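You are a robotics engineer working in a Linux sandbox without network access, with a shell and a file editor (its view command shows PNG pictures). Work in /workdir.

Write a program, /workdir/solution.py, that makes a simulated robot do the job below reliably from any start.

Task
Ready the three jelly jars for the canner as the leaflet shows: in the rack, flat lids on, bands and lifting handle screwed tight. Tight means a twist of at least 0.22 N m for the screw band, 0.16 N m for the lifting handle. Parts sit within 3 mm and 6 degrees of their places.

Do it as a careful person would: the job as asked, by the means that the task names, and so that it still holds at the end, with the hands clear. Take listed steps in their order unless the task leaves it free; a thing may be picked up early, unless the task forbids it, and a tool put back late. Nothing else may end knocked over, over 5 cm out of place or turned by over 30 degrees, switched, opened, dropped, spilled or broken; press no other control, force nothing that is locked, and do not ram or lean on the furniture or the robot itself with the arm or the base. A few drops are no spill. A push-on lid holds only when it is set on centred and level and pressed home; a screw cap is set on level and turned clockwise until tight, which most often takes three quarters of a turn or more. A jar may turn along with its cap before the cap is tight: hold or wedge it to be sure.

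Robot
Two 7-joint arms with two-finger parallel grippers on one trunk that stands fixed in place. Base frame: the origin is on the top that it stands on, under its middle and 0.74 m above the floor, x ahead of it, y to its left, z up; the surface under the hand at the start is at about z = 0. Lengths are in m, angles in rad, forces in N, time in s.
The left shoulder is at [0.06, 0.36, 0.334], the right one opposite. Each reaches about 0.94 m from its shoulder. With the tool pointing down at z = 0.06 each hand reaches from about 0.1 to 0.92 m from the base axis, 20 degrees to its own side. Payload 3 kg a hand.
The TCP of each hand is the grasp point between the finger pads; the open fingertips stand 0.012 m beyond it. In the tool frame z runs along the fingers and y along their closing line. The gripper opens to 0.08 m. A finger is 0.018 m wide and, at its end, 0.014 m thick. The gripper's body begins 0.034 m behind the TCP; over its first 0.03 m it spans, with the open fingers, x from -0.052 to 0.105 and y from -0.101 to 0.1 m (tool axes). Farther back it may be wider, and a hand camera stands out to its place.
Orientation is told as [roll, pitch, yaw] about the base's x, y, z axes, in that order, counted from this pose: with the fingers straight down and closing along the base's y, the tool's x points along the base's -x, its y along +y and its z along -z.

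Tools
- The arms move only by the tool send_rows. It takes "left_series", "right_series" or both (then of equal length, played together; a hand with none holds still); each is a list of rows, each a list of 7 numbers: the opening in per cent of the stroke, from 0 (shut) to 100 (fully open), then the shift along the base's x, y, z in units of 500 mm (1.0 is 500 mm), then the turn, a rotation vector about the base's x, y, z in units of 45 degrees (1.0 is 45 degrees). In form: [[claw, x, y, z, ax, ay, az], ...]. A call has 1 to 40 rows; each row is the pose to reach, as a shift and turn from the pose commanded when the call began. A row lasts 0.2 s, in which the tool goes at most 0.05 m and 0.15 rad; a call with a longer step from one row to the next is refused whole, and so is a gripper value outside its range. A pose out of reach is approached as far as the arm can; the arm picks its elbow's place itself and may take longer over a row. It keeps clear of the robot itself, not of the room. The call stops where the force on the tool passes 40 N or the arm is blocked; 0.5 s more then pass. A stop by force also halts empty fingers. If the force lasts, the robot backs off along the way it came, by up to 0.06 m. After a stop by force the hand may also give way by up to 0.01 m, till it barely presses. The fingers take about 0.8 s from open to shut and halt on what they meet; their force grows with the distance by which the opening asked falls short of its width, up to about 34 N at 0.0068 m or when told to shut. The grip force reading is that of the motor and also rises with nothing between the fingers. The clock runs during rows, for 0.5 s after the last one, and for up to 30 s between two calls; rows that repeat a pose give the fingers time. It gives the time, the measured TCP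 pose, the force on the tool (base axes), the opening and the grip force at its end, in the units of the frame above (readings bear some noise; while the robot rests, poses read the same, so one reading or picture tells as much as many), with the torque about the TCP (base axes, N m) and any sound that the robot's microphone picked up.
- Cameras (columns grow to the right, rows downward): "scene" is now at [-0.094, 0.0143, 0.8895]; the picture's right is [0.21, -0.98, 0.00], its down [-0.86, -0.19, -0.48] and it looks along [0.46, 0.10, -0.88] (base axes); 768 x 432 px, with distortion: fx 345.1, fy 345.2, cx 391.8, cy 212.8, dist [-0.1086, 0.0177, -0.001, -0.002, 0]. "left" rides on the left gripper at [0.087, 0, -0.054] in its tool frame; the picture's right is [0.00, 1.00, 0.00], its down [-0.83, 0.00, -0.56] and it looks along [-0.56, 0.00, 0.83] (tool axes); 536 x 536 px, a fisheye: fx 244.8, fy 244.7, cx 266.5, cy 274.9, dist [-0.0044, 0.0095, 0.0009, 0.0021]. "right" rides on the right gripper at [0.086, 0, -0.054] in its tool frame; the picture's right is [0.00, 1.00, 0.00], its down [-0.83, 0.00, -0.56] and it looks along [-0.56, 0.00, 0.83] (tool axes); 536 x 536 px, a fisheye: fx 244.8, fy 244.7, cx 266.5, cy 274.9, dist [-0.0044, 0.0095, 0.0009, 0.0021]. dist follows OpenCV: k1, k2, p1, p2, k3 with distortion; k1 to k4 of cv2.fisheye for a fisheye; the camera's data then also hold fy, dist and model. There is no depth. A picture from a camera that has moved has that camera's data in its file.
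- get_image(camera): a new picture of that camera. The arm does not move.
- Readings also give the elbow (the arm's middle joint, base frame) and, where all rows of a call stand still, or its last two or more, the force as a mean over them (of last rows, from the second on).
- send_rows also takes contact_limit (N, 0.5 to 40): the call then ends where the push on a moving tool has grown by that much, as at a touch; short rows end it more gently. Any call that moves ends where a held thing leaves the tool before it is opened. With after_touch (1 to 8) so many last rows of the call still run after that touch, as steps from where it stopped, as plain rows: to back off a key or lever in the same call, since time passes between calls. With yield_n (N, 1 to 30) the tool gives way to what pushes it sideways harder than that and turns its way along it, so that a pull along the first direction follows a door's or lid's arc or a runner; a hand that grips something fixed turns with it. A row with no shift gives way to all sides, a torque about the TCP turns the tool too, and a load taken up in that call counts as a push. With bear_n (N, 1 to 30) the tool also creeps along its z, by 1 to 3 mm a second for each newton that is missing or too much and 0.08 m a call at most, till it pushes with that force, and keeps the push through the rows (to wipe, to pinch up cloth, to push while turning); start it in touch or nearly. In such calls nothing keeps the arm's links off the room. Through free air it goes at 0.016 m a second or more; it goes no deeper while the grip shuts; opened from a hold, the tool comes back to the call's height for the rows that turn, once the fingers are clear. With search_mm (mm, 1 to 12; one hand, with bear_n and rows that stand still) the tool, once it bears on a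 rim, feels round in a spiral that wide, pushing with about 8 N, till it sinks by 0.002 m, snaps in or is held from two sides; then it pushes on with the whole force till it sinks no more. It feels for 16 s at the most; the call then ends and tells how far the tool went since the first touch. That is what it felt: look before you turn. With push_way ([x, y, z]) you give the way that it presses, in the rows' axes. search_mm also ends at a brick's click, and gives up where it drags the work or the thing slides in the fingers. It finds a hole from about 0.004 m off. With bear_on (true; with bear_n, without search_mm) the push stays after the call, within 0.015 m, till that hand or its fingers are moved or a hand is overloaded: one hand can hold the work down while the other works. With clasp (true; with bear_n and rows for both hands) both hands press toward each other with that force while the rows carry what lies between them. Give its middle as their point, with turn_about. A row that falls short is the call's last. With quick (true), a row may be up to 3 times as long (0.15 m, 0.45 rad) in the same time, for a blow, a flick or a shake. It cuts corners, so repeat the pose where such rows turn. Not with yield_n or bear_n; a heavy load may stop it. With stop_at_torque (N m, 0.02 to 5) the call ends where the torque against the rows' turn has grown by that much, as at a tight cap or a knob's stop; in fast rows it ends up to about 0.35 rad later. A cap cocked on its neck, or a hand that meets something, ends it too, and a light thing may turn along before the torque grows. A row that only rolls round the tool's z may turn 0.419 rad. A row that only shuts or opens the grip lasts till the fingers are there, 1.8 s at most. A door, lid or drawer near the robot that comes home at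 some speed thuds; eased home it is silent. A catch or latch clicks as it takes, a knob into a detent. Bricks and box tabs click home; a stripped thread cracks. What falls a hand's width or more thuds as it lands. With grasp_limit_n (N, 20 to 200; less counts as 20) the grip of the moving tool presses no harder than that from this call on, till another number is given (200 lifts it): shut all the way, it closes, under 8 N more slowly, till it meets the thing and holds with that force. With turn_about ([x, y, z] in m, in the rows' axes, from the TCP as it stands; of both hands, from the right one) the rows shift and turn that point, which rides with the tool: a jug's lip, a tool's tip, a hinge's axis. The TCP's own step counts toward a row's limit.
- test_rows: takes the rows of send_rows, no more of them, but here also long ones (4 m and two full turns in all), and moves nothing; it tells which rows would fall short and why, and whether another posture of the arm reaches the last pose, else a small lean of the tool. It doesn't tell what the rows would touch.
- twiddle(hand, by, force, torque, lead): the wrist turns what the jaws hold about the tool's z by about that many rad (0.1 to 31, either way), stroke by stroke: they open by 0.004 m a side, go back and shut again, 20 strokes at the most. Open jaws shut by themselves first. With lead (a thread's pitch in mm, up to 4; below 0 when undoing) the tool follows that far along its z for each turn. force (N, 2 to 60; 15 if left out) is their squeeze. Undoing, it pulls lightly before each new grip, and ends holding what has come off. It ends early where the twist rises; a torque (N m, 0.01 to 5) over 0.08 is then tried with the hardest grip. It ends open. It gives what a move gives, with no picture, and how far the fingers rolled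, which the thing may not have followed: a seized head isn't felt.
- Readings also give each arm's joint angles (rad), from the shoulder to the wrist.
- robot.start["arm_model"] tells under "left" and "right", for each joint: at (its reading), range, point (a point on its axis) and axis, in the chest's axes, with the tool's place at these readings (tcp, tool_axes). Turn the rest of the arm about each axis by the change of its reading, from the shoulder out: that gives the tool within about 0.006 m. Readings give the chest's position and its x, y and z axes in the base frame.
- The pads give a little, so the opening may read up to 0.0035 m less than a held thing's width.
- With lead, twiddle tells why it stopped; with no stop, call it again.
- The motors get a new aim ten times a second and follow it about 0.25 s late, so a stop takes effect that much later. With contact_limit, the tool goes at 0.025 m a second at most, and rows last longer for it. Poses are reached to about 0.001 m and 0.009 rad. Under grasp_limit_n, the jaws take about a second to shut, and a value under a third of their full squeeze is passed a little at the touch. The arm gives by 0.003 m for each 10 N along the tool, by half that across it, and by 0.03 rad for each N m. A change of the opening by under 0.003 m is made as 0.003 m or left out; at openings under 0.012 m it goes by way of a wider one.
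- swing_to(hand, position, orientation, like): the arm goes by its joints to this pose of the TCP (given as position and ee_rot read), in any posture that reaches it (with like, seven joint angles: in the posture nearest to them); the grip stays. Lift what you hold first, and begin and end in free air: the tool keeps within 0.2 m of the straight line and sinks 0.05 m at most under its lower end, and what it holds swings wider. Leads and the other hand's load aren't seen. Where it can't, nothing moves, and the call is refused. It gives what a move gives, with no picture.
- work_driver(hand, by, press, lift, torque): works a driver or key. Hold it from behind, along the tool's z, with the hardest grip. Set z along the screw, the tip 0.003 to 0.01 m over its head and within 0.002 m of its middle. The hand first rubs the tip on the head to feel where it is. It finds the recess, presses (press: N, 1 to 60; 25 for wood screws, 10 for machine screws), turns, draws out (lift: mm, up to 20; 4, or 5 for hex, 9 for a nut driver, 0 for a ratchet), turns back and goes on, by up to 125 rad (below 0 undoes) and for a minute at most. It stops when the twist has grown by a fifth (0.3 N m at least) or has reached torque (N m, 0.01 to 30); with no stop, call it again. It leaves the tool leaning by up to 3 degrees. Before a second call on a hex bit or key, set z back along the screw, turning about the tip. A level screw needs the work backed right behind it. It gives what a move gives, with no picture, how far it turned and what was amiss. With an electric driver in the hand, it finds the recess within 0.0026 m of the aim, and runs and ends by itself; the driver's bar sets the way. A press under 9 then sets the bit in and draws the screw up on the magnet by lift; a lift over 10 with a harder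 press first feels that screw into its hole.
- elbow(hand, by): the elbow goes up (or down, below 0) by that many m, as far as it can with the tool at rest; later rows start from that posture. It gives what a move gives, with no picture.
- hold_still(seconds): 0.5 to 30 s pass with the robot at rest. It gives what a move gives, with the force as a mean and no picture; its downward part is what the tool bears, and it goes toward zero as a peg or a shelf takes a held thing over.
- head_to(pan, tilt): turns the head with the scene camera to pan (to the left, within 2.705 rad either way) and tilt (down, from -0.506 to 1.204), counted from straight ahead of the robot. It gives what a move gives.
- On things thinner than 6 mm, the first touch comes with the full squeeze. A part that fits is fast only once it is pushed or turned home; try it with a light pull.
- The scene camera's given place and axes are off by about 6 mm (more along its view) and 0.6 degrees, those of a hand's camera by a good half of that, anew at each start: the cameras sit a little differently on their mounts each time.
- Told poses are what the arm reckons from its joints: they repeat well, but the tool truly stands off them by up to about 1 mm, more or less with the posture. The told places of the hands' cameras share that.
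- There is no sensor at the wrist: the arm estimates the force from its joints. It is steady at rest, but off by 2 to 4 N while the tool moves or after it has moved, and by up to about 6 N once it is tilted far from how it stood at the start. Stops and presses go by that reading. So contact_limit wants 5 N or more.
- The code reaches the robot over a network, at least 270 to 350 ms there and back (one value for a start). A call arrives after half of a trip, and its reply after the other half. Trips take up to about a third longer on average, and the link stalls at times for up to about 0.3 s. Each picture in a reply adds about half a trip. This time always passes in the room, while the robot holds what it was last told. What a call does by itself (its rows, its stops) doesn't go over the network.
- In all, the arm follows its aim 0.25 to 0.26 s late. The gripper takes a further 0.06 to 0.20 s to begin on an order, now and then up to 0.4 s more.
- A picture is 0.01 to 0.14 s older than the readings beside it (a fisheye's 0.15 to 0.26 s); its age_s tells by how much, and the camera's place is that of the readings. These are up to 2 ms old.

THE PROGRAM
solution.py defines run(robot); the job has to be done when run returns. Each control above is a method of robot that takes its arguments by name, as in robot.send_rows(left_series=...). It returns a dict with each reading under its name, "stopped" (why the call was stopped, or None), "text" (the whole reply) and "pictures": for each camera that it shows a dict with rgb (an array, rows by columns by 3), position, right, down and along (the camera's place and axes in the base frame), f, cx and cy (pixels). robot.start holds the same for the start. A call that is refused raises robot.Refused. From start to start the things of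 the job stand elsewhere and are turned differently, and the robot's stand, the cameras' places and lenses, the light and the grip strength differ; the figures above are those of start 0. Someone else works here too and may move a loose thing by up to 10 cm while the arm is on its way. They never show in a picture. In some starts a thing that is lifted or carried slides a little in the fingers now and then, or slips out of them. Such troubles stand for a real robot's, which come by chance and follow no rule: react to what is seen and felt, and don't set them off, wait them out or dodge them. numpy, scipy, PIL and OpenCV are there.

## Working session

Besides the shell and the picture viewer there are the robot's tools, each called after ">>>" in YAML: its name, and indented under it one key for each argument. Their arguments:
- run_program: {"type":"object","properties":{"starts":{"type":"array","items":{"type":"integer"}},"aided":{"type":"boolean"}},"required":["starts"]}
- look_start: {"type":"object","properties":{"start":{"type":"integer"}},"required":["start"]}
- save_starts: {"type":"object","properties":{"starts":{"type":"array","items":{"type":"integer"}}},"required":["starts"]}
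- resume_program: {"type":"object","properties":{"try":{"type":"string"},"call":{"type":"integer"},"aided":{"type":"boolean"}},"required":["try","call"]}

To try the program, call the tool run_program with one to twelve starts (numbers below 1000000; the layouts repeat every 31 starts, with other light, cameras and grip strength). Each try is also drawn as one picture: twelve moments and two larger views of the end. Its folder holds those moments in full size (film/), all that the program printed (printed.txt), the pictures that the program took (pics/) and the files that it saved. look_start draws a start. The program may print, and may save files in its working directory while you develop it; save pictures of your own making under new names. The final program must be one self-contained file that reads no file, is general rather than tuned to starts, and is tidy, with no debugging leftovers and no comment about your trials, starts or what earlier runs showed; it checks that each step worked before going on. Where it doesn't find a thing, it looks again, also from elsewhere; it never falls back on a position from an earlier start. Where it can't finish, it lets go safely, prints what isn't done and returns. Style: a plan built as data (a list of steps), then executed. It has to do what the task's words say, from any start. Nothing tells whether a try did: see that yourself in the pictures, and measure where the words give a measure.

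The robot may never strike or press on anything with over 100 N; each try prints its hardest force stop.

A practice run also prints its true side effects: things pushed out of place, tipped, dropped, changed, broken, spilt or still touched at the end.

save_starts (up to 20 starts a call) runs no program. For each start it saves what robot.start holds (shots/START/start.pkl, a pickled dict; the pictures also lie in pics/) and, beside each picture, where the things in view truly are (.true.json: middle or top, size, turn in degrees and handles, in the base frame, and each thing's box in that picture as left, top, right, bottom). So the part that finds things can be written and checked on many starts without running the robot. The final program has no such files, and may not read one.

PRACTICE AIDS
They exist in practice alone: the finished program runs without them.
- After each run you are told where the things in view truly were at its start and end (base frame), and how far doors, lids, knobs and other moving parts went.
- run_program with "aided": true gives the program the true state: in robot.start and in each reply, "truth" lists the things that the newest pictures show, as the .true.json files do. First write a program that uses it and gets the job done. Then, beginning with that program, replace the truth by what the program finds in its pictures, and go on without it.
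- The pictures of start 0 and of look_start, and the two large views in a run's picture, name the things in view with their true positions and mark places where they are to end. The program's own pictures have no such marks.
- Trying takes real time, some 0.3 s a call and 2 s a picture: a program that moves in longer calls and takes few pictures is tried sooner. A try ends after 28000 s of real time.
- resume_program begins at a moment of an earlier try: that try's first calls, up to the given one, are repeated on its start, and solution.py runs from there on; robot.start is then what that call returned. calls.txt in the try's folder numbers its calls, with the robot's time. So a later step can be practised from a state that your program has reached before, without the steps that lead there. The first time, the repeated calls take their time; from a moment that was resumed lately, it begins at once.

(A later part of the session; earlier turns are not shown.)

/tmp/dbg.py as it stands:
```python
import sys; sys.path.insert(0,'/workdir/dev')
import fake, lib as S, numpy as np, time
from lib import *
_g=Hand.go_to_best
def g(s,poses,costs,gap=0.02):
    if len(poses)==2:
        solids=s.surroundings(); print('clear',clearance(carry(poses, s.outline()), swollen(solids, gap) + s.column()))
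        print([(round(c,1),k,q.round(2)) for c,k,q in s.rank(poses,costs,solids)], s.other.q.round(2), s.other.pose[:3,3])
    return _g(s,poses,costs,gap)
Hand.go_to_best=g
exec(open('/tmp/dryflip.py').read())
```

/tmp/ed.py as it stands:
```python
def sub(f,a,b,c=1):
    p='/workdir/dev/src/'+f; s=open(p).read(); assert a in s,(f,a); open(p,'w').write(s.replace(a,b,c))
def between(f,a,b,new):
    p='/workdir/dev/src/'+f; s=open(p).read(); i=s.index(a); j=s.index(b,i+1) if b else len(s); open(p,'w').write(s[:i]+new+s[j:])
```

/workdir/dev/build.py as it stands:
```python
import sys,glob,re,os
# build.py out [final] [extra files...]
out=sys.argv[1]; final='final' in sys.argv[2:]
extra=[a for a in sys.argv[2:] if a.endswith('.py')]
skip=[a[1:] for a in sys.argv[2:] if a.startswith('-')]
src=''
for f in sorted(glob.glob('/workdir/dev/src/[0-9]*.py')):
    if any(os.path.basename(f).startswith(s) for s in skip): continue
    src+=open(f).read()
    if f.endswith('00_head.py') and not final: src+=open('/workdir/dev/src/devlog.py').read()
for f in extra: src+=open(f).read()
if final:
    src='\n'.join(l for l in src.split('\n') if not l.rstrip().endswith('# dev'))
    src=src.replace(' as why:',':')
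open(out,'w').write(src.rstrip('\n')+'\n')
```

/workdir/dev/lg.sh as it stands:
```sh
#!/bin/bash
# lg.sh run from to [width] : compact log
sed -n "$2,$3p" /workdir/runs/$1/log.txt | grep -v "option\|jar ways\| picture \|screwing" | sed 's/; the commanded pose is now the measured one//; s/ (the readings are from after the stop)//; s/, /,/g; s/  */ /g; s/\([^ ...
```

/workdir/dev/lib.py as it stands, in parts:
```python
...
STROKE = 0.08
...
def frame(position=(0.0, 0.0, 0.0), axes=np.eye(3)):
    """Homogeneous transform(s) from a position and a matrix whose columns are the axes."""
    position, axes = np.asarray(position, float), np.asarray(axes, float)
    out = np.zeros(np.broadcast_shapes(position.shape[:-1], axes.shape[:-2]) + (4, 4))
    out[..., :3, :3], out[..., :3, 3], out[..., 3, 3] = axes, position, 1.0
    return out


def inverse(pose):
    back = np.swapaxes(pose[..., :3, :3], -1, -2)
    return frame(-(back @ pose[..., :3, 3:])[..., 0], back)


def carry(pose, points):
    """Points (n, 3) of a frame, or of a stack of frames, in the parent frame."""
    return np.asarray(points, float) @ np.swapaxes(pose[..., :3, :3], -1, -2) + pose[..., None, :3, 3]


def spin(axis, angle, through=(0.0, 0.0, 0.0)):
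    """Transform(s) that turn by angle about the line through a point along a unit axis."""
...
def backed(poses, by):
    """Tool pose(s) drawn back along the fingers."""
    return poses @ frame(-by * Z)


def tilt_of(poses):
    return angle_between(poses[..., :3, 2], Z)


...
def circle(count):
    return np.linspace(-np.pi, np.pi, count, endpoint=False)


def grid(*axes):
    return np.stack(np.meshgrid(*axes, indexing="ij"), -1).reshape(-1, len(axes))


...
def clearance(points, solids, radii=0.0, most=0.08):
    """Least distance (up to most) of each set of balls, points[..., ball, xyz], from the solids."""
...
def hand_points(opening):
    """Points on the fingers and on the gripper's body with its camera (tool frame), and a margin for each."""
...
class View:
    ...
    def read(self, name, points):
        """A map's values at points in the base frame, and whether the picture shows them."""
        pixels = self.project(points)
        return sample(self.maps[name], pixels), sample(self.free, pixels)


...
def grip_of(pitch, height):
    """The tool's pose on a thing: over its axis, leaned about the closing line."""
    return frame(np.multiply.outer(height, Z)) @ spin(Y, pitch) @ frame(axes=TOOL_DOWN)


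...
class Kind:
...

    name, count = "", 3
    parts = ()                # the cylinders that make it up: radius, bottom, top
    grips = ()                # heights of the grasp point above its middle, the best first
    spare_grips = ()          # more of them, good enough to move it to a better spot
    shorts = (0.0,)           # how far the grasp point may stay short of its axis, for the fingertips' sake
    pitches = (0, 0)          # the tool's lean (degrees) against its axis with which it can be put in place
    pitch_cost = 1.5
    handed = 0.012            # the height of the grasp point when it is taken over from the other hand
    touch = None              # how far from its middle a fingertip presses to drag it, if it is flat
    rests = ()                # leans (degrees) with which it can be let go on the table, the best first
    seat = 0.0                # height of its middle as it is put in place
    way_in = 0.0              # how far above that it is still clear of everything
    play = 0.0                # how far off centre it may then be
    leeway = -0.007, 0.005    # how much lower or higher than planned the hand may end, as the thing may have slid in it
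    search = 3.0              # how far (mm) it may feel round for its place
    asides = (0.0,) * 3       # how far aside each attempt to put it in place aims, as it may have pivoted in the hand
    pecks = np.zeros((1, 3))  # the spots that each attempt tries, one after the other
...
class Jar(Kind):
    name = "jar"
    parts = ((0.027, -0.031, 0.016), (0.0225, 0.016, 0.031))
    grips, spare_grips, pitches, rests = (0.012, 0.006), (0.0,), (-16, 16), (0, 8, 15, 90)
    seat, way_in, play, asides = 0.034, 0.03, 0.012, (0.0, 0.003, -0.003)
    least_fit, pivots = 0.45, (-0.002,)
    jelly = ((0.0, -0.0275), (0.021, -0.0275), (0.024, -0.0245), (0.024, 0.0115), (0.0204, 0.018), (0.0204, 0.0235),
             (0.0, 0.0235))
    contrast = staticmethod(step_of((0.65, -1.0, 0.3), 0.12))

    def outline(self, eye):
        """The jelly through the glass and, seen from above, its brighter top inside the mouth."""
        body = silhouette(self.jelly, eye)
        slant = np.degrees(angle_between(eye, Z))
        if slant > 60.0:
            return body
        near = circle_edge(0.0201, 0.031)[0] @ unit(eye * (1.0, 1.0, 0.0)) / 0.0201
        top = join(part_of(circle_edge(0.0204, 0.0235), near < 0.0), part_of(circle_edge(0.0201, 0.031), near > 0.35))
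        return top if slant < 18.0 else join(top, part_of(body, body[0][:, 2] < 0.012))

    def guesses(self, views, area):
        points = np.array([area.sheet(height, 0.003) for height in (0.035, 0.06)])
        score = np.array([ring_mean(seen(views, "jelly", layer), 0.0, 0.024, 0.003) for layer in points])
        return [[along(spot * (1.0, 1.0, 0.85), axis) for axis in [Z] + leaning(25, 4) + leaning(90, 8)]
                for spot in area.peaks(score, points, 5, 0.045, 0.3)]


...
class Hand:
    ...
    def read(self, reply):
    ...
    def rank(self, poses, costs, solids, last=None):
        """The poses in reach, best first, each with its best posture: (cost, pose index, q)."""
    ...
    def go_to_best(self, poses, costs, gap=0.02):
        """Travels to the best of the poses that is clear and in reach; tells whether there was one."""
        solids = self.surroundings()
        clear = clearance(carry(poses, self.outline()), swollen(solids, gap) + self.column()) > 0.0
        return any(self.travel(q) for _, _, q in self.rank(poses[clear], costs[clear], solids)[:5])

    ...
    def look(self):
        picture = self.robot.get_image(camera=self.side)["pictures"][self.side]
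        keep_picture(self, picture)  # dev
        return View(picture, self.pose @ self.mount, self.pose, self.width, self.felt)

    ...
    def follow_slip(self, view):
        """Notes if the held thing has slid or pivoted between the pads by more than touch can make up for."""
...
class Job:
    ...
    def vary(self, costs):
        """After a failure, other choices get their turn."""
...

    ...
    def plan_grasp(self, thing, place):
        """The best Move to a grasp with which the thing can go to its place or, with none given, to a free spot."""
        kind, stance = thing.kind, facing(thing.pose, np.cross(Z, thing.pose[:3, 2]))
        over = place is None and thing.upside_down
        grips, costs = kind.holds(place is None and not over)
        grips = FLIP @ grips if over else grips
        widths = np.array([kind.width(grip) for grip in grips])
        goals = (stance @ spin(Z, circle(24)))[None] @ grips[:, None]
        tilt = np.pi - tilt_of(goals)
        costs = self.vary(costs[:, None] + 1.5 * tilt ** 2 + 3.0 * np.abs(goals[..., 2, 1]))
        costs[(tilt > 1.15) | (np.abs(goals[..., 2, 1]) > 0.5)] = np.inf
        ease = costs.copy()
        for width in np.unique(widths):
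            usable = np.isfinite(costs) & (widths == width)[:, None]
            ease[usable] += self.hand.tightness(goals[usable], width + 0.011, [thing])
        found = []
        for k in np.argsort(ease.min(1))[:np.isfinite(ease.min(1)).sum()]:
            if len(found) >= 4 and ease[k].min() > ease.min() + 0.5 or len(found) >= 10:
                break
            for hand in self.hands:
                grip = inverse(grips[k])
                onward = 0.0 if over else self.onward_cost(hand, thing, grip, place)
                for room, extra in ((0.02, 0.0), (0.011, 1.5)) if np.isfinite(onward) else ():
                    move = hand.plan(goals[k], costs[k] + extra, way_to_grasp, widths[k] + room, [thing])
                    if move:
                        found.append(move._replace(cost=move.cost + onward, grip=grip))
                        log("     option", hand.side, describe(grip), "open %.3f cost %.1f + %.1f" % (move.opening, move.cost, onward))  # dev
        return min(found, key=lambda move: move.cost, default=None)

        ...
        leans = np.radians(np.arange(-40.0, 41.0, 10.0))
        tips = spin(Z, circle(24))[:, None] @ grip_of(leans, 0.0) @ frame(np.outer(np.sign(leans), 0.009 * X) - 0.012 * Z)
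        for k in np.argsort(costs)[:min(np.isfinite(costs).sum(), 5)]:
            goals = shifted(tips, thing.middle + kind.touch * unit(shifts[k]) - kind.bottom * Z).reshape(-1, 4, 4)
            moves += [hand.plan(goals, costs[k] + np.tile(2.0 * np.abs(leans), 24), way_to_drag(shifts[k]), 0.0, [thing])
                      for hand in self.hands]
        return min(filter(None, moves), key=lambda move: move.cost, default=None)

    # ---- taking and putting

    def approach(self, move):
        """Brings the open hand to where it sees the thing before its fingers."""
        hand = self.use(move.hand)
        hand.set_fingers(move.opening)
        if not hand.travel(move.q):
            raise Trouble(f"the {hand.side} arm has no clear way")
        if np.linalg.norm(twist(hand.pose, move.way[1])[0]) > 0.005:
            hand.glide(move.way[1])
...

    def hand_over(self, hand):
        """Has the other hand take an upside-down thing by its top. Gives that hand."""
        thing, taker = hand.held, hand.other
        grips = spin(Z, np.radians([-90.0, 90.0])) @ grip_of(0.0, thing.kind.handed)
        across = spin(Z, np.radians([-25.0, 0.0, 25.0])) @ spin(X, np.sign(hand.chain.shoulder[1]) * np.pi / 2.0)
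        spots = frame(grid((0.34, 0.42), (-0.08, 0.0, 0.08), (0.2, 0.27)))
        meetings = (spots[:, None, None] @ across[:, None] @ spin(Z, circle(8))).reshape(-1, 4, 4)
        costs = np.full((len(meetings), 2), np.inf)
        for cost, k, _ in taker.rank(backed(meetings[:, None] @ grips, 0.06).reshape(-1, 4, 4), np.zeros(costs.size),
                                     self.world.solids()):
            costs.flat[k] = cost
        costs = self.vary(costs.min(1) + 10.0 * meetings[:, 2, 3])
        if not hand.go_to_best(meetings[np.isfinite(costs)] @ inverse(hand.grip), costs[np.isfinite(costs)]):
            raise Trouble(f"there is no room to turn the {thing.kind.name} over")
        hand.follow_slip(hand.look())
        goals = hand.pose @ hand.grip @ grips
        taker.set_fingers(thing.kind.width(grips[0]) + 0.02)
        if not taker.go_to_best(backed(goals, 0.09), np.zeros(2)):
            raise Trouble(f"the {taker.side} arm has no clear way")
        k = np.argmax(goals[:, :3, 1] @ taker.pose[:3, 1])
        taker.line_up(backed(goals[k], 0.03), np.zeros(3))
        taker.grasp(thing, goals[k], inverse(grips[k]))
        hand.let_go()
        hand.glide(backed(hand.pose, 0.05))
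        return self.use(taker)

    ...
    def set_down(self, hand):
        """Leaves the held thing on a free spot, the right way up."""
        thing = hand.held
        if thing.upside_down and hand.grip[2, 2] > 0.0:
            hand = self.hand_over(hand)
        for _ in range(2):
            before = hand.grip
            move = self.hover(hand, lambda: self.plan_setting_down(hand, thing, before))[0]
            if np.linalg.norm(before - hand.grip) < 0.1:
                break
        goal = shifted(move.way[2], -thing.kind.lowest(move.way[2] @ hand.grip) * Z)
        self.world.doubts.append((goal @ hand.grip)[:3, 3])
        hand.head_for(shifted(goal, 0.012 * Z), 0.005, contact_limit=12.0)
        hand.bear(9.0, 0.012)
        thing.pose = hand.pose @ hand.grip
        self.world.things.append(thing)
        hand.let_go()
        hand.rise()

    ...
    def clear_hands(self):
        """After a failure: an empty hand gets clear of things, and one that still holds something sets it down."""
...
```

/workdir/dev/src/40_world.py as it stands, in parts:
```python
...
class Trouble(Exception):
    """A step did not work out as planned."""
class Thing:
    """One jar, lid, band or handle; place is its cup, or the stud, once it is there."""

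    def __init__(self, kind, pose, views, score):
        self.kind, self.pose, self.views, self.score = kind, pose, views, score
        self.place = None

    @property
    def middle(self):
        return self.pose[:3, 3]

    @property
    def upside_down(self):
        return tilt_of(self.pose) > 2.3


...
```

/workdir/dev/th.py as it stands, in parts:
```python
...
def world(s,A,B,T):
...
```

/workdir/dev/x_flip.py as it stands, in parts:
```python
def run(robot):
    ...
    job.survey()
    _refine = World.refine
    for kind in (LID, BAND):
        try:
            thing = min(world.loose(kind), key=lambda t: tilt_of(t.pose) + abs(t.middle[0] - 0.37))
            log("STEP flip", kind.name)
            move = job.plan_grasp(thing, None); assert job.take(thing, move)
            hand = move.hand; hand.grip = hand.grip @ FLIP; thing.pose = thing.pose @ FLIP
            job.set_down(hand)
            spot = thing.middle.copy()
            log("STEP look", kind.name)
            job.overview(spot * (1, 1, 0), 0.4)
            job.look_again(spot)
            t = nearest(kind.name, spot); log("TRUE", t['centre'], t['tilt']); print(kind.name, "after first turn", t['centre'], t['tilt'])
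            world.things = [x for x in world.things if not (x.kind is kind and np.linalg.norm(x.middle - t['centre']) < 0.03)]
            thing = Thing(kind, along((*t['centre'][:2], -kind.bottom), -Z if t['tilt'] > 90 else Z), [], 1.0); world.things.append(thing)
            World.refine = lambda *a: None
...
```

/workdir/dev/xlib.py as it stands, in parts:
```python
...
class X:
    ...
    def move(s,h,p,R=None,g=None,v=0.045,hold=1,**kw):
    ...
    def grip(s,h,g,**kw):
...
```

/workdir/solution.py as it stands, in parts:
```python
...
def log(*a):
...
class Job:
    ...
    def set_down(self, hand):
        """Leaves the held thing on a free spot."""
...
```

```bash
cd /workdir; cat > /tmp/e4.py <<'EOF'
exec(open('/tmp/ed.py').read())
between('60_job.py','''    def hand_over(self, hand):''','''        hand.follow_slip(hand.look())''','''    def plan_meetings(self, hand, grips):
        """Poses of the held thing, top toward the other hand, in which that can take it; and a cost for each."""
        taker, solids = hand.other, self.world.solids()
        across = spin(Z, np.radians([-25.0, 0.0, 25.0])) @ spin(X, np.sign(hand.chain.shoulder[1]) * np.pi / 2.0)
        spots = frame(grid((0.36, 0.44), (-0.12, 0.0, 0.12), (0.21, 0.27)))
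        meetings = (spots[:, None, None] @ across[:, None] @ spin(Z, circle(8) + 0.3)).reshape(-1, 4, 4)
        before = backed(meetings[:, None] @ grips, 0.09).reshape(-1, 4, 4)
        room = clearance(carry(before, hand_points(STROKE)[0]), solids)
        costs = np.full(len(before), np.inf)
        for cost, k, _ in taker.rank(before, np.where(room > 0.025, 10.0 * before[:, 2, 3], np.inf), solids):
            costs[k] = cost
        costs = costs.reshape(len(meetings), -1).min(1)
        return meetings[np.isfinite(costs)], self.vary(costs[np.isfinite(costs)])

    def hand_over(self, hand):
        """Has the other hand take an upside-down thing by its top. Gives that hand."""
        thing, taker = hand.held, hand.other
        grips = spin(Z, np.radians([-90.0, 90.0])) @ grip_of(0.0, thing.kind.handed)
        meetings, costs = self.plan_meetings(hand, grips)
        if not hand.go_to_best(meetings @ inverse(hand.grip), costs):
            raise Trouble(f"there is no room to turn the {thing.kind.name} over")
''')
sub('60_job.py','''        goals = hand.pose @ hand.grip @ grips
''','''        thing.pose = hand.pose @ hand.grip
        goals = thing.pose @ grips
''')
sub('60_job.py','''np.zeros(2)):''','''np.zeros(2), gap=0.005):''')
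sub('60_job.py','''        if thing.upside_down and hand.grip[2, 2] > 0.0:
''','''        if thing.kind.handed and hand.grip[2, 2] > 0.8:
''')
sub('36_things.py','''    handed = 0.012            # the height''','''    handed = None             # the height''')
sub('36_things.py','''    seat, way_in, play, asides = 0.034''','''    handed = 0.012
    seat, way_in, play, asides = 0.034''')
sub('60_job.py','''over = place is None and thing.upside_down''','''over = place is None and kind.handed and tilt_of(thing.pose) > 2.3''')
sub('40_world.py','''
    @property
    def upside_down(self):
        return tilt_of(self.pose) > 2.3
''','')
s=open('/workdir/dev/src/60_job.py').read()
i=s.index('    def plan_meetings'); j=s.index('    def hand_over'); blk=s[i:j]; s=s[:i]+s[j:]
s=s.replace('    # ---- taking and putting\n',blk+'    # ---- taking and putting\n'); open('/workdir/dev/src/60_job.py','w').write(s)
EOF
python3 /tmp/e4.py; python3 dev/build.py dev/lib.py; export OMP_NUM_THREADS=1 OPENBLAS_NUM_THREADS=1; (timeout 250 python3 /tmp/dryflip.py 6 11 > /tmp/o1.txt 2>&1 &) ; timeout 250 python3 /tmp/dryflip.py 12 2>&1 | tail -20; sleep 5; tail -20 /tmp/o1.txt;  python3 dev/build.py solution.py dev/x_flip.py
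```

```text
lid left [ 0.475 -0.04   0.002] 10.6
Traceback (most recent call last):
  File "/tmp/dryflip.py", line 20, in <module>
    S._LOG[:]=[open(f'/tmp/dry{n}.txt','w',buffering=1)]; fake.dry(n)
                                                          ~~~~~~~~^^^
  File "/workdir/dev/fake.py", line 75, in dry
    un=job.carry_out(plan)
  File "/tmp/dryflip.py", line 11, in co
    thing.pose=along((*thing.middle[:2],-kind.bottom),-Z); move=job.plan_grasp(thing,None); job.take(thing,move); job.set_down(move.hand); print(' back',move.hand.side,S.describe(move.grip),thing.middle.round(3),round(time.time()-t0,1))
                                                                                                                  ~~~~~~~~~~~~^^^^^^^^^^^
  File "/workdir/dev/lib.py", line 2035, in set_down
    hand = self.hand_over(hand)
  File "/workdir/dev/lib.py", line 2013, in hand_over
    raise Trouble(f"the {taker.side} arm has no clear way")
lib.Trouble: the left arm has no clear way
```

```bash
cd /workdir; cat /tmp/o1.txt | tail -20 | cut -c1-150; OMP_NUM_THREADS=1 timeout 250 python3 /tmp/dbg.py 12 2>&1 | grep -v "^  " | tail -6 | cut -c1-300; grep "^route" /tmp/dry12.txt | tail -4
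```

```text
[(np.float64(2.2), np.int64(1), array([-0.46,  0.34,  0.36,  2.2 ,  1.05,  1.8 , -0.49])), (np.float64(3.5), np.int64(0), array([-1.36,  1.05,  1.34,  2.28,  0.46,  1.26, -3.18]))] [ 0.87  0.11 -0.06  2.4   2.63  0.87  0.79] [ 0.4356 -0.1107  0.27  ]
lid left [ 0.475 -0.04   0.002] 11.1
clear [0.0366 0.0366]
[(np.float64(4.5), np.int64(0), array([ 1.3 ,  0.48, -1.13,  2.6 ,  1.93,  1.9 , -0.84]))] [ 0.68  0.26 -0.29  2.51  1.97  1.49  0.67] [ 0.44   -0.0103  0.21  ]
Traceback (most recent call last):
lib.Trouble: the left arm has no clear way
route right [ 0.475 -0.04   0.097] [ 0.62  0.34  0.03  2.31 -0.02  0.49  0.67] 2 held top 0.27
route right [ 0.475 -0.04   0.097] [ 0.68  0.34 -0.02  2.31  0.02  0.49  0.91] 1 free top 0.10
route right [ 0.44   -0.0103  0.21  ] [ 0.68  0.26 -0.29  2.51  1.97  1.49  0.67] 3 held top 0.21
route left [0.44  0.097 0.21 ] [ 1.3   0.48 -1.13  2.6   1.93  1.9  -0.84] None free None
```

```bash
cd /workdir; cat /tmp/o1.txt | tail -20 | cut -c1-150; pkill -f dryflip; python3 - <<'EOF'
p='/workdir/dev/x_flip.py'; s=open(p).read()
s=s.replace("job.set_down(hand)","down(job)").replace("job.set_down(move.hand)","down(job)")
s+='''

def down(job):
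    for k in range(3):
        try:
            job.variety = 0.4 * k
            return job.clear_hands()
        except Trouble as trouble:
            print("again", trouble); log("TROUBLE", trouble)
'''
open(p,'w').write(s)
EOF
python3 dev/build.py solution.py dev/x_flip.py
```

```text
(no output)
```

>>> run_program:
  starts: [68,73,81]
  aided: true

```text
start 68: the program ran to its end; ended at 322 s after 155 calls; force stops 1, the hardest at 40 N; side effects: none; picture: runs/032_start68/film.png
truly, at the start (base frame, m): canning rack middle [0.352, 0.19, 0.013], turned -90.0 degrees; currant jelly jar middle [0.215, 0.465, 0.031], turned -151.0 degrees; flat lid middle [0.265, -0.008, 0.029], turned -92.0 degrees; currant jelly jar middle [0.329, 0.411, 0.043], turned 38.0 degrees; flat lid middle [0.353, -0.011, 0.029], turned -92.0 degrees; currant jelly jar middle [0.465, 0.336, 0.038], turned -151.0 degrees; flat lid middle [0.441, -0.014, 0.029], turned -92.0 degrees; lifting handle middle [0.499, 0.515, 0.012], turned 93.0 degrees; screw band middle [0.24, -0.14, 0.016], turned 56.0 degrees; screw band middle [0.35, -0.097, 0.02], turned -92.0 degrees; screw band middle [0.481, -0.139, 0.015], turned 148.0 degrees; canning leaflet middle [0.632, 0.19, 0.133], turned -90.0 degrees; jar board middle [0.358, 0.396, 0.02], turned -85.0 degrees; yellow t-shirt middle [0.537, -0.285, 0.006], its own corners (two of the hem, then the upper outer ends) [[0.371, -0.409, 0.002], [0.703, -0.409, 0.002], [0.605, -0.306, 0.005], [0.468, -0.301, 0.005]], the middle of its top edge [0.537, -0.385, 0.006], 51% lying open
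truly, at the end (base frame, m): canning rack middle [0.352, 0.19, 0.013], turned -90.0 degrees; currant jelly jar middle [0.215, 0.465, 0.031], turned -151.0 degrees; flat lid middle [0.265, -0.008, 0.029], turned -92.0 degrees; currant jelly jar middle [0.329, 0.411, 0.043], turned 38.0 degrees; flat lid middle [0.547, -0.09, 0.002], turned 156.0 degrees; currant jelly jar middle [0.465, 0.336, 0.038], turned -151.0 degrees; flat lid middle [0.441, -0.014, 0.029], turned -92.0 degrees; lifting handle middle [0.499, 0.515, 0.012], turned 93.0 degrees; screw band middle [0.24, -0.14, 0.016], turned 56.0 degrees; screw band middle [0.436, 0.11, 0.008], turned 17.0 degrees; screw band middle [0.481, -0.139, 0.015], turned 148.0 degrees; canning leaflet middle [0.632, 0.19, 0.133], turned -90.0 degrees; lid board middle [0.352, -0.054, 0.014], turned -92.0 degrees; jar board middle [0.358, 0.396, 0.02], turned -85.0 degrees; yellow t-shirt middle [0.537, -0.285, 0.006], its own corners (two of the hem, then the upper outer ends) [[0.371, -0.409, 0.002], [0.703, -0.409, 0.002], [0.605, -0.306, 0.005], [0.468, -0.301, 0.005]], the middle of its top edge [0.537, -0.385, 0.006], 51% lying open
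lid after first turn [0.546, -0.09, 0.002] 180
TROUBLE lid the fingers did not close on the lid
band after first turn [0.44, 0.086, 0.008] 180
again the band is no longer between the fingers
band after second turn [0.436, 0.11, 0.008] 180

start 73: the program ran to its end; ended at 148 s after 69 calls; force stops 0; side effects: none; picture: runs/032_start73/film.png
truly, at the start (base frame, m): canning rack middle [0.352, -0.06, 0.013], turned -90.0 degrees; currant jelly jar middle [0.193, 0.167, 0.031], turned -100.0 degrees; flat lid middle [0.285, -0.269, 0.029], turned -92.0 degrees; currant jelly jar middle [0.336, 0.142, 0.043], turned -93.0 degrees; flat lid middle [0.373, -0.271, 0.029], turned -92.0 degrees; currant jelly jar middle [0.421, 0.138, 0.043], turned -93.0 degrees; flat lid middle [0.461, -0.274, 0.029], turned -92.0 degrees; lifting handle middle [0.499, 0.183, 0.019], turned -147.0 degrees; screw band middle [0.282, -0.355, 0.02], turned -92.0 degrees; screw band middle [0.357, -0.359, 0.02], turned -16.0 degrees; screw band middle [0.472, -0.38, 0.02], turned 147.0 degrees; canning leaflet middle [0.628, -0.073, 0.133], turned -93.0 degrees; yellow t-shirt middle [0.537, -0.535, 0.006], its own corners (two of the hem, then the upper outer ends) [[0.371, -0.659, 0.002], [0.703, -0.659, 0.002], [0.605, -0.556, 0.005], [0.468, -0.551, 0.005]], the middle of its top edge [0.537, -0.635, 0.006], 51% lying open; lid board middle [0.371, -0.314, 0.014], turned -92.0 degrees; jar board middle [0.369, 0.141, 0.02], turned -93.0 degrees
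truly, at the end (base frame, m): canning rack middle [0.352, -0.06, 0.013], turned -90.0 degrees; currant jelly jar middle [0.193, 0.167, 0.031], turned -100.0 degrees; flat lid middle [0.285, -0.269, 0.029], turned -92.0 degrees; currant jelly jar middle [0.336, 0.142, 0.043], turned -93.0 degrees; flat lid middle [0.373, -0.271, 0.029], turned -92.0 degrees; currant jelly jar middle [0.421, 0.138, 0.043], turned -93.0 degrees; flat lid middle [0.461, -0.274, 0.029], turned -92.0 degrees; lifting handle middle [0.5, 0.183, 0.019], turned -147.0 degrees; screw band middle [0.282, -0.355, 0.02], turned -92.0 degrees; screw band middle [0.583, 0.095, 0.011], turned 73.0 degrees; screw band middle [0.472, -0.38, 0.02], turned 147.0 degrees; lid board middle [0.371, -0.314, 0.014], turned -92.0 degrees; yellow t-shirt middle [0.537, -0.535, 0.006], its own corners (two of the hem, then the upper outer ends) [[0.371, -0.659, 0.002], [0.703, -0.659, 0.002], [0.605, -0.556, 0.005], [0.468, -0.551, 0.005]], the middle of its top edge [0.537, -0.635, 0.006], 51% lying open; jar board middle [0.369, 0.141, 0.02], turned -93.0 degrees; canning leaflet middle [0.628, -0.073, 0.133], turned -93.0 degrees
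TROUBLE lid the lid is not where it was seen
again there is no room to turn the band over
again there is no room to turn the band over
again there is no room to turn the band over
band after first turn [0.282, -0.355, 0.02] 0
TROUBLE band 'NoneType' object has no attribute 'hand'

start 81: the program ran to its end; ended at 359 s after 179 calls; force stops 3, the hardest at 40 N; side effects: none; picture: runs/032_start81/film.png
truly, at the start (base frame, m): canning rack middle [0.352, 0.19, 0.013], turned -90.0 degrees; currant jelly jar middle [0.225, 0.467, 0.037], turned -25.0 degrees; flat lid middle [0.274, 0.013, 0.029], turned -101.0 degrees; currant jelly jar middle [0.329, 0.39, 0.043], turned -90.0 degrees; flat lid middle [0.36, -0.004, 0.029], turned -101.0 degrees; currant jelly jar middle [0.42, 0.317, 0.037], turned -167.0 degrees; flat lid middle [0.446, -0.021, 0.029], turned -101.0 degrees; lifting handle middle [0.43, 0.412, 0.023], turned 31.0 degrees; screw band middle [0.208, -0.079, 0.017], turned 39.0 degrees; screw band middle [0.346, -0.114, 0.02], turned -105.0 degrees; screw band middle [0.43, -0.105, 0.02], turned -101.0 degrees; yellow t-shirt middle [0.537, -0.285, 0.006], its own corners (two of the hem, then the upper outer ends) [[0.371, -0.409, 0.002], [0.703, -0.409, 0.002], [0.605, -0.306, 0.005], [0.468, -0.301, 0.005]], the middle of its top edge [0.537, -0.385, 0.006], 51% lying open; canning leaflet middle [0.64, 0.195, 0.133], turned -88.0 degrees; jar board middle [0.362, 0.39, 0.02], turned -90.0 degrees; lid board middle [0.352, -0.046, 0.014], turned -101.0 degrees
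truly, at the end (base frame, m): canning rack middle [0.352, 0.19, 0.013], turned -90.0 degrees; currant jelly jar middle [0.225, 0.467, 0.037], turned -25.0 degrees; flat lid middle [0.274, 0.013, 0.029], turned -101.0 degrees; currant jelly jar middle [0.329, 0.39, 0.043], turned -90.0 degrees; flat lid middle [0.547, -0.126, 0.002], turned 86.0 degrees; currant jelly jar middle [0.42, 0.317, 0.037], turned -167.0 degrees; flat lid middle [0.446, -0.021, 0.029], turned -101.0 degrees; lifting handle middle [0.43, 0.412, 0.023], turned 31.0 degrees; screw band middle [0.208, -0.079, 0.017], turned 39.0 degrees; screw band middle [0.37, 0.68, 0.008], turned 151.0 degrees; screw band middle [0.43, -0.105, 0.02], turned -101.0 degrees; jar board middle [0.362, 0.39, 0.02], turned -90.0 degrees; yellow t-shirt middle [0.537, -0.285, 0.006], its own corners (two of the hem, then the upper outer ends) [[0.371, -0.409, 0.002], [0.703, -0.409, 0.002], [0.605, -0.306, 0.005], [0.468, -0.301, 0.005]], the middle of its top edge [0.537, -0.385, 0.006], 51% lying open
lid after first turn [0.547, -0.125, 0.002] 180
TROUBLE lid the fingers did not close on the lid
band after first turn [0.475, 0.085, 0.008] 180
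band after second turn [0.37, 0.68, 0.008] 0
```

```bash
cd /workdir; grep -n "STEP\|TROUBLE\|TRUE" runs/032_start81/log.txt | cut -c1-100; a=$(grep -n "STEP flip lid" runs/032_start81/log.txt | cut -d: -f1); b=$(grep -n "STEP flip band" runs/032_start81/log.txt | cut -d: -f1); dev/lg.sh 032_start81 $a $b 190
```

```text
125:STEP flip lid
181:STEP look lid
225:TRUE [0.547, -0.125, 0.002] 180
226:STEP back lid
241:TROUBLE Traceback (most recent call last):
257:STEP flip band
314:STEP look band
367:TRUE [0.475, 0.085, 0.008] 180
368:STEP back band
444:TRUE [0.37, 0.68, 0.008] 0
STEP flip lid
route right [ .44 -.56 .34] [-.34 -.37 -.13 2.43 -.05 1.07 -2.01] 1 free top .34
 #36 r 73.7 [.44,-.5605,.3402] [.0,.003,1.567] F [.7,2.7,2.0] Tz .07 w .0799 .1 q [-.34,-.37,-.14,2.43,-.06,1.07,-2.0] 
 #37 l 75.1 [.44,.5599,.3398] [.0,-.002,-1.574] F [-2.2,1.4,.5] Tz .09 w .0691 .0 q [-.34,-.37,-.13,2.44,-.05,1.07,-2.02] 
route left [ .3598 -.003 .1098] [ .92 .2 -.04 2.5 .02 .45 -2.01] 2 free top .34
 #38 l 77.6 [.5112,.2844,.2538] [-.086,.029,-2.316] F [-1.6,.6,.8] Tz .16 w .0691 .1 q [.33,-.14,-.14,2.43,-.11,.91,-2.05] 
 #39 l 79.6 [.3593,-.0027,.1096] [-.005,.003,-2.878] F [-.7,1.6,.9] Tz .02 w .0691 .0 q [.9,.2,-.02,2.5,-.0,.45,-1.99] 
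 near lid [ .4315 -.0024] [.0833 .0206 . ] [.1556 .0095] .64
 ERR lid [-. 1. .5] tilt .0 true 0 [.36,-.004,.029] -101.0
 #41 l 81.5 [.3601,-.0034,.0946] [.007,-.007,-2.885] F [-1.8,.4,1.9] Tz .18 w .0691 .0 q [.88,.24,-.0,2.5,.02,.4,-2.03] 
 #42 l 84.7 [.3605,-.0031,.0401] [-.003,.002,-2.876] F [.2,.9,2.6] Tz .01 w .0691 .0 q [.89,.4,-.0,2.46,-.0,.28,-1.99] 
 #43 l 86.6 [.3605,-.0031,.0402] [-.003,.002,-2.876] F [.1,1.0,2.7] Tz .01 w .0475 24.1 q [.89,.4,-.0,2.46,-.0,.28,-1.99] 
 #44 l 88.2 [.3603,-.0027,.0984] [-.003,.002,-2.876] F [-.3,-.1,-.6] Tz .05 w .0475 23.9 q [.87,.23,.01,2.49,-.01,.42,-1.99] 
 #45 l 89.5 [.3605,-.0033,.1084] [-.003,.002,-2.876] F [-1.5,-1.0,.4] Tz .01 w .0475 24.3 q [.87,.2,.01,2.5,-.01,.45,-1.99] 
route left [ .4398 -.1093 .2096] [ .15 .42 .51 2.29 2.08 1.15 -2.36] 2 held top .21
 #46 l 93.0 [.4018,-.0763,.1503] [-.129,-.856,-1.971] F [-1.3,.1,-.4] Tz -.05 w .0475 23.8 q [.42,.35,.3,2.22,1.14,.85,-2.23] 
 #47 l 95.3 [.4401,-.1089,.2094] [-1.571,-1.086,-.002] F [-1.5,-1.6,.0] Tz .02 w .0475 24.3 q [.15,.42,.5,2.3,2.08,1.15,-2.36] 
 grip lid (-.5 .0 10.7 p180.0 r.0) slid (.3 -1.0 -4.0 p-1.8 r-.0) .09 -> .80
 ERR lid by touch [-1.3 .8 -.4] tilt 90.0 true 90 [.439,-.12,.209] 1.0
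 #49 r 97.2 [.4405,-.5601,.3401] [.0,.003,1.569] F [1.9,2.0,2.8] Tz .02 w .0691 .1 q [-.34,-.37,-.14,2.43,-.06,1.07,-2.0] 
route right [ .4401 -.2166 .2098] [-.66 .24 .48 2.59 1.35 1.53 -.73] 1 free top .34
 #50 r 99.2 [.4285,-.3741,.2139] [.762,-.244,.56] F [-.6,-1.1,4.7] Tz -.09 w .0691 .0 q [-.44,-.06,.12,2.51,.64,1.3,-1.36] 
 #51 r 101.2 [.4404,-.2169,.21] [1.569,.484,-.005] F [-2.3,1.7,3.6] Tz -.37 w .0691 .0 q [-.69,.24,.51,2.59,1.35,1.53,-.73] 
 #52 r 103.2 [.4398,-.1563,.2094] [1.567,.482,-.005] F [-2.7,1.0,4.8] Tz -.38 w .0691 .1 q [-.6,.24,.59,2.6,1.51,1.45,-.74] 
 miss [ .4089 -.3001 .4086]
 #53 r 104.4 [.4402,-.1573,.2106] [1.567,.482,-.005] F [-.7,.8,6.3] Tz -.18 w .0691 .1 q [-.6,.24,.59,2.6,1.5,1.45,-.74] 
 miss [ .0089 .6999 -.7914]
 #54 r 105.6 [.4407,-.156,.2095] [1.567,.482,-.005] F [-3.8,1.2,6.1] Tz -.49 w .0691 .2 q [-.6,.24,.59,2.6,1.51,1.45,-.74] 
 miss [-.4911 -.6001 .3086]
 #55 r 106.8 [.4398,-.1563,.2096] [1.567,.482,-.005] F [-2.8,.4,5.0] Tz -.41 w .0691 .2 q [-.6,.24,.59,2.6,1.51,1.45,-.74] 
 #56 r 109.0 [.4401,-.1272,.2097] [1.578,.485,.0] F [-2.8,.7,3.4] Tz -.3 w .0691 .0 q [-.55,.26,.62,2.59,1.58,1.42,-.75] 
 #57 r 110.6 [.44,-.1276,.2094] [1.572,.485,.004] F [-3.1,1.2,3.9] Tz -.24 w .0475 23.5 q [-.55,.26,.62,2.59,1.57,1.42,-.75] 
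 #58 l 112.9 [.4406,-.1091,.2114] [-1.571,-1.086,-.002] F [-2.3,-1.4,1.1] Tz .09 w .0616 .1 q [.15,.42,.5,2.29,2.08,1.15,-2.35] 
 #59 l 114.3 [.4399,-.0693,.2099] [-1.569,-1.086,-.002] F [-.6,-2.0,1.3] Tz -.18 w .0616 .0 q [.1,.37,.48,2.38,2.02,1.22,-2.35] 
 #60 l 115.7 [.4399,-.0194,.2097] [-1.571,-1.086,-.002] F [-.9,-2.5,-.2] Tz -.1 w .0616 .1 q [.03,.31,.43,2.46,1.94,1.3,-2.34] 
route left [.44 .56 .34] [-.34 -.37 -.13 2.43 -.05 1.07 -2.01] 2 free top .34
 #61 l 118.4 [.4365,.2011,.2101] [-.464,-.778,-1.426] F [-.2,-2.2,.1] Tz -.29 w .0616 .1 q [-.11,.0,.2,2.48,.85,1.24,-2.07] 
 #62 l 120.7 [.4398,.5603,.3398] [.001,-.005,-1.572] F [.4,.1,.6] Tz .12 w .0616 .0 q [-.34,-.37,-.13,2.44,-.05,1.07,-2.02] 
route right [ .545 -.1248 .097 ] [ .48 .37 -.03 2.26 .02 .51 -.61] 3 held top .21
 #63 r 123.8 [.4629,-.1209,.1666] [1.065,.34,.187] F [-1.6,.8,3.4] Tz -.25 w .0475 24.1 q [-.2,.27,.41,2.37,1.11,1.16,-.61] 
 #64 r 125.5 [.5237,-.1457,.127] [.419,.018,.543] F [.6,-1.0,3.1] Tz -.19 w .0475 23.6 q [.19,.29,.15,2.27,.54,.77,-.62] 
 #65 r 127.3 [.5448,-.1254,.0966] [.0,-.002,1.045] F [-2.3,-.1,3.7] Tz .06 w .0475 23.8 q [.46,.37,-.01,2.26,.01,.51,-.6] 
 grip lid (-.1 .0 8.0 p.0 r.0) slid (-.3 1.0 .9 p-.2 r.0) .47 -> .84
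 ERR lid by touch [-1.4 1. 1.4] tilt .1 true 179 [.545,-.127,.09] 86.0
 #67 r 131.8 [.5453,-.1249,.0227] [.0,.0,1.047] F [.4,1.5,2.0] Tz .03 w .0475 24.0 q [.45,.56,-.0,2.22,.0,.36,-.6] 
 #68 r 135.0 [.5464,-.1242,.0119] [.0,-.002,1.047] F [-.2,.6,8.9] Tz .09 w .0475 23.6 q [.45,.59,.0,2.21,.0,.35,-.6] 
 #69 r 136.6 [.5463,-.1242,.0123] [.0,-.002,1.047] F [-.9,2.5,2.0] Tz .01 w .0583 .0 q [.45,.58,.0,2.21,.0,.35,-.6] ['stops so far: 1,the hardest at 40 N','stopped in row 1 (right hand): the
 #70 r 138.0 [.5463,-.1242,.0518] [.0,-.002,1.047] F [.4,.4,2.1] Tz -.01 w .0616 .0 q [.45,.48,.0,2.24,-.0,.42,-.6] ['stops so far: 1,the hardest at 40 N']
 #71 r 139.5 [.5465,-.1243,.0972] [.0,-.002,1.047] F [-.2,1.3,1.5] Tz -.02 w .0616 .1 q [.44,.37,.01,2.26,-.0,.51,-.59] ['stops so far: 1,the hardest at 40 N']
STEP look lid
route right [ .4126 -.1287 .2734] [ .5 -.3 .08 2.56 .03 .88 .56] 1 free top .27
 #72 r 142.2 [.4127,-.1287,.2741] [.004,-.002,.0] F [-1.0,2.2,-.2] Tz -.01 w .0616 .1 q [.53,-.3,.04,2.56,.02,.88,.56] ['stops so far: 1,the hardest at 40 N']
route right [ .5282 -.2568 .2734] [ .13 -.13 .09 2.38 .01 .89 -1.19] 1 free top .27
 #74 r 146.1 [.5281,-.2573,.2735] [.005,-.002,1.396] F [1.3,2.0,1.9] Tz -.07 w .0616 .1 q [.2,-.13,.01,2.38,.01,.9,-1.19] ['stops so far: 1,the hardest at 40 N']
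route right [ .5259 -.1187 .3036] [ .33 -.18 .16 2.5 -.58 .43 -2.13] 1 free top .30
 #76 r 148.9 [.5261,-.1184,.3038] [.002,.523,3.1] F [-.2,3.0,1.5] Tz -.07 w .0616 .2 q [.36,-.18,.13,2.49,-.59,.44,-2.12] ['stops so far: 1,the hardest at 40 N']
route right [ .4022 -.1289 .1905] [ .41 -.16 .19 2.67 .05 .63 .56] 1 free top .30
 #78 r 154.0 [.4024,-.1292,.1908] [-.002,.002,.0] F [.7,2.0,4.7] Tz .03 w .0616 .2 q [.38,-.16,.22,2.66,.06,.64,.55] ['stops so far: 1,the hardest at 40 N']
route right [ .4714 -.2016 .1905] [-.05 -.09 .43 2.58 .06 .64 -1.08] 1 free top .19
 #80 r 157.8 [.472,-.2015,.1907] [.002,-.002,1.396] F [.4,.9,2.1] Tz -.06 w .0616 .0 q [.09,-.08,.28,2.58,.04,.64,-1.06] ['stops so far: 1,the hardest at 40 N']
route right [ .5579 -.1227 .1905] [ .16 .21 .28 2.2 -.09 .74 -2.59] 1 free top .19
 #82 r 161.4 [.5586,-.1228,.1908] [.0,-.002,3.102] F [1.9,-.1,1.4] Tz -.13 w .0616 .1 q [.16,.21,.29,2.2,-.09,.74,-2.6] ['stops so far: 1,the hardest at 40 N']
 found lid [ .4457 -.0196 .0286] tilt 1 .94 apart .001
 found lid [ .5465 -.125 -.0002] tilt 2 .90 apart .148
 ERR lid [-1.3 -1. .5] tilt .0 true 180 [.547,-.125,.002] 86.0
 found lid [ .5465 -.125 -.0002] tilt 2 .90 apart .003
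 found lid [ .4148 -.0373 .0737] tilt 13 .40 apart .057
 found lid [ .487 -.122 .0772] tilt 26 .26 apart .095
 found lid [ .5636 -.1235 .0435] tilt 16 .21 apart .045
 found band [ .3446 -.1138 .0191] tilt 1 .87 apart .001
 found band [ .4292 -.1049 .0194] tilt 1 .81 apart .001
 found band [ .4102 -.1128 .0607] tilt 19 .26 apart .046
 found band [ .4586 -.1057 .0481] tilt 8 .26 apart .040
 found band [ .3881 -.121 .0186] tilt 2 .23 apart .043
 found band [ .3628 -.1435 .0557] tilt 12 .22 apart .050
 found handle [ .6349 -.0198 .0275] tilt 89 .43 apart .478
 found handle [ .6142 -.0095 .0033] tilt 66 .27 apart .460
 found handle [ .6986 -.051 .0843] tilt 82 .20 apart .539
 found handle [ .7073 -.0664 .0901] tilt 80 .17 apart .557
 found handle [ .6752 -.0392 .0637] tilt 2 .08 apart .515
 found handle [ .6807 -.0128 .0163] tilt 78 .04 apart .493
TRUE [.547,-.125,.002] 180
STEP back lid
 #84 r 166.7 [.5585,-.1229,.1909] [.0,-.002,3.1] F [1.9,.0,1.4] Tz -.12 w .0695 .0 q [.16,.21,.29,2.2,-.09,.74,-2.6] ['stops so far: 1,the hardest at 40 N']
route right [ .547 -.125 .097] [ .43 .37 .02 2.25 -.01 .51 -2.94] 1 free top .19
 #85 r 168.2 [.5469,-.1252,.097] [.002,-.002,-2.883] F [.0,.8,2.6] Tz .02 w .0695 .1 q [.4,.38,.04,2.25,-.03,.52,-2.93] ['stops so far: 1,the hardest at 40 N']
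 #86 r 169.4 [.5468,-.1251,.0822] [.0,.005,-2.874] F [.7,.7,4.4] Tz -.13 w .0695 .1 q [.4,.41,.04,2.25,-.04,.48,-2.93] ['stops so far: 1,the hardest at 40 N']
 #88 r 171.1 [.5473,-.1249,.0689] [.0,-.003,-2.883] F [.1,2.0,2.4] Tz .08 w .0695 .1 q [.4,.44,.04,2.24,-.04,.46,-2.92] ['stops so far: 1,the hardest at 40 N']
 #89 r 174.5 [.5475,-.1249,.0124] [.0,-.003,-2.883] F [.9,.4,2.5] Tz .15 w .0695 .0 q [.4,.59,.04,2.2,-.07,.36,-2.9] ['stops so far: 1,the hardest at 40 N']
 #90 r 176.3 [.5474,-.1247,.012] [.0,-.003,-2.881] F [-.4,1.5,6.6] Tz .09 w .0691 .1 q [.4,.59,.04,2.2,-.07,.36,-2.9] ['stops so far: 1,the hardest at 40 N']
 #91 r 177.5 [.5476,-.1246,.012] [-.002,-.003,-2.883] F [.1,1.4,3.8] Tz -.05 w .0677 .1 q [.39,.59,.04,2.2,-.07,.36,-2.9] ['stops so far: 2,the hardest at 40 N','stopped in row 1 (right hand
 #92 r 178.5 [.5473,-.1248,.0121] [.0,-.003,-2.881] F [-.2,-1.4,2.4] Tz -.04 w .0763 .1 q [.4,.59,.04,2.2,-.07,.36,-2.9] ['stops so far: 3,the hardest at 40 N','stopped in row 1 (right hand)
TROUBLE Traceback (most recent call last):
 File "solution.py",line 2389,in run
 move = job.plan_grasp(thing,None); assert job.take(thing,move)
 ~~~~~~~~^^^^^^^^^^^^^
 File "solution.py",line 1982,in take
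 hand.grasp(thing,goal,move.grip)
 ~~~~~~~~~~^^^^^^^^^^^^^^^^^^^^^^^^
 File "solution.py",line 1691,in grasp
 self.shut_on(thing.kind,inverse(grip))
 ~~~~~~~~~~~~^^^^^^^^^^^^^^^^^^^^^^^^^^^
 File "solution.py",line 1684,in shut_on
 raise Trouble(f"the fingers did not close on the {kind.name}")
<run_path>.Trouble: the fingers did not close on the lid

 #93 r 179.9 [.5478,-.124,.0519] [.0,-.003,-2.881] F [-.1,1.0,1.7] Tz -.11 w .0796 .0 q [.38,.49,.06,2.23,-.07,.43,-2.9] ['stops so far: 3,the hardest at 40 N']
 #94 r 181.4 [.5471,-.1249,.0968] [.0,-.003,-2.881] F [-.9,.9,4.1] Tz -.08 w .0796 .0 q [.36,.38,.09,2.25,-.06,.52,-2.91] ['stops so far: 3,the hardest at 40 N']
STEP flip band
```

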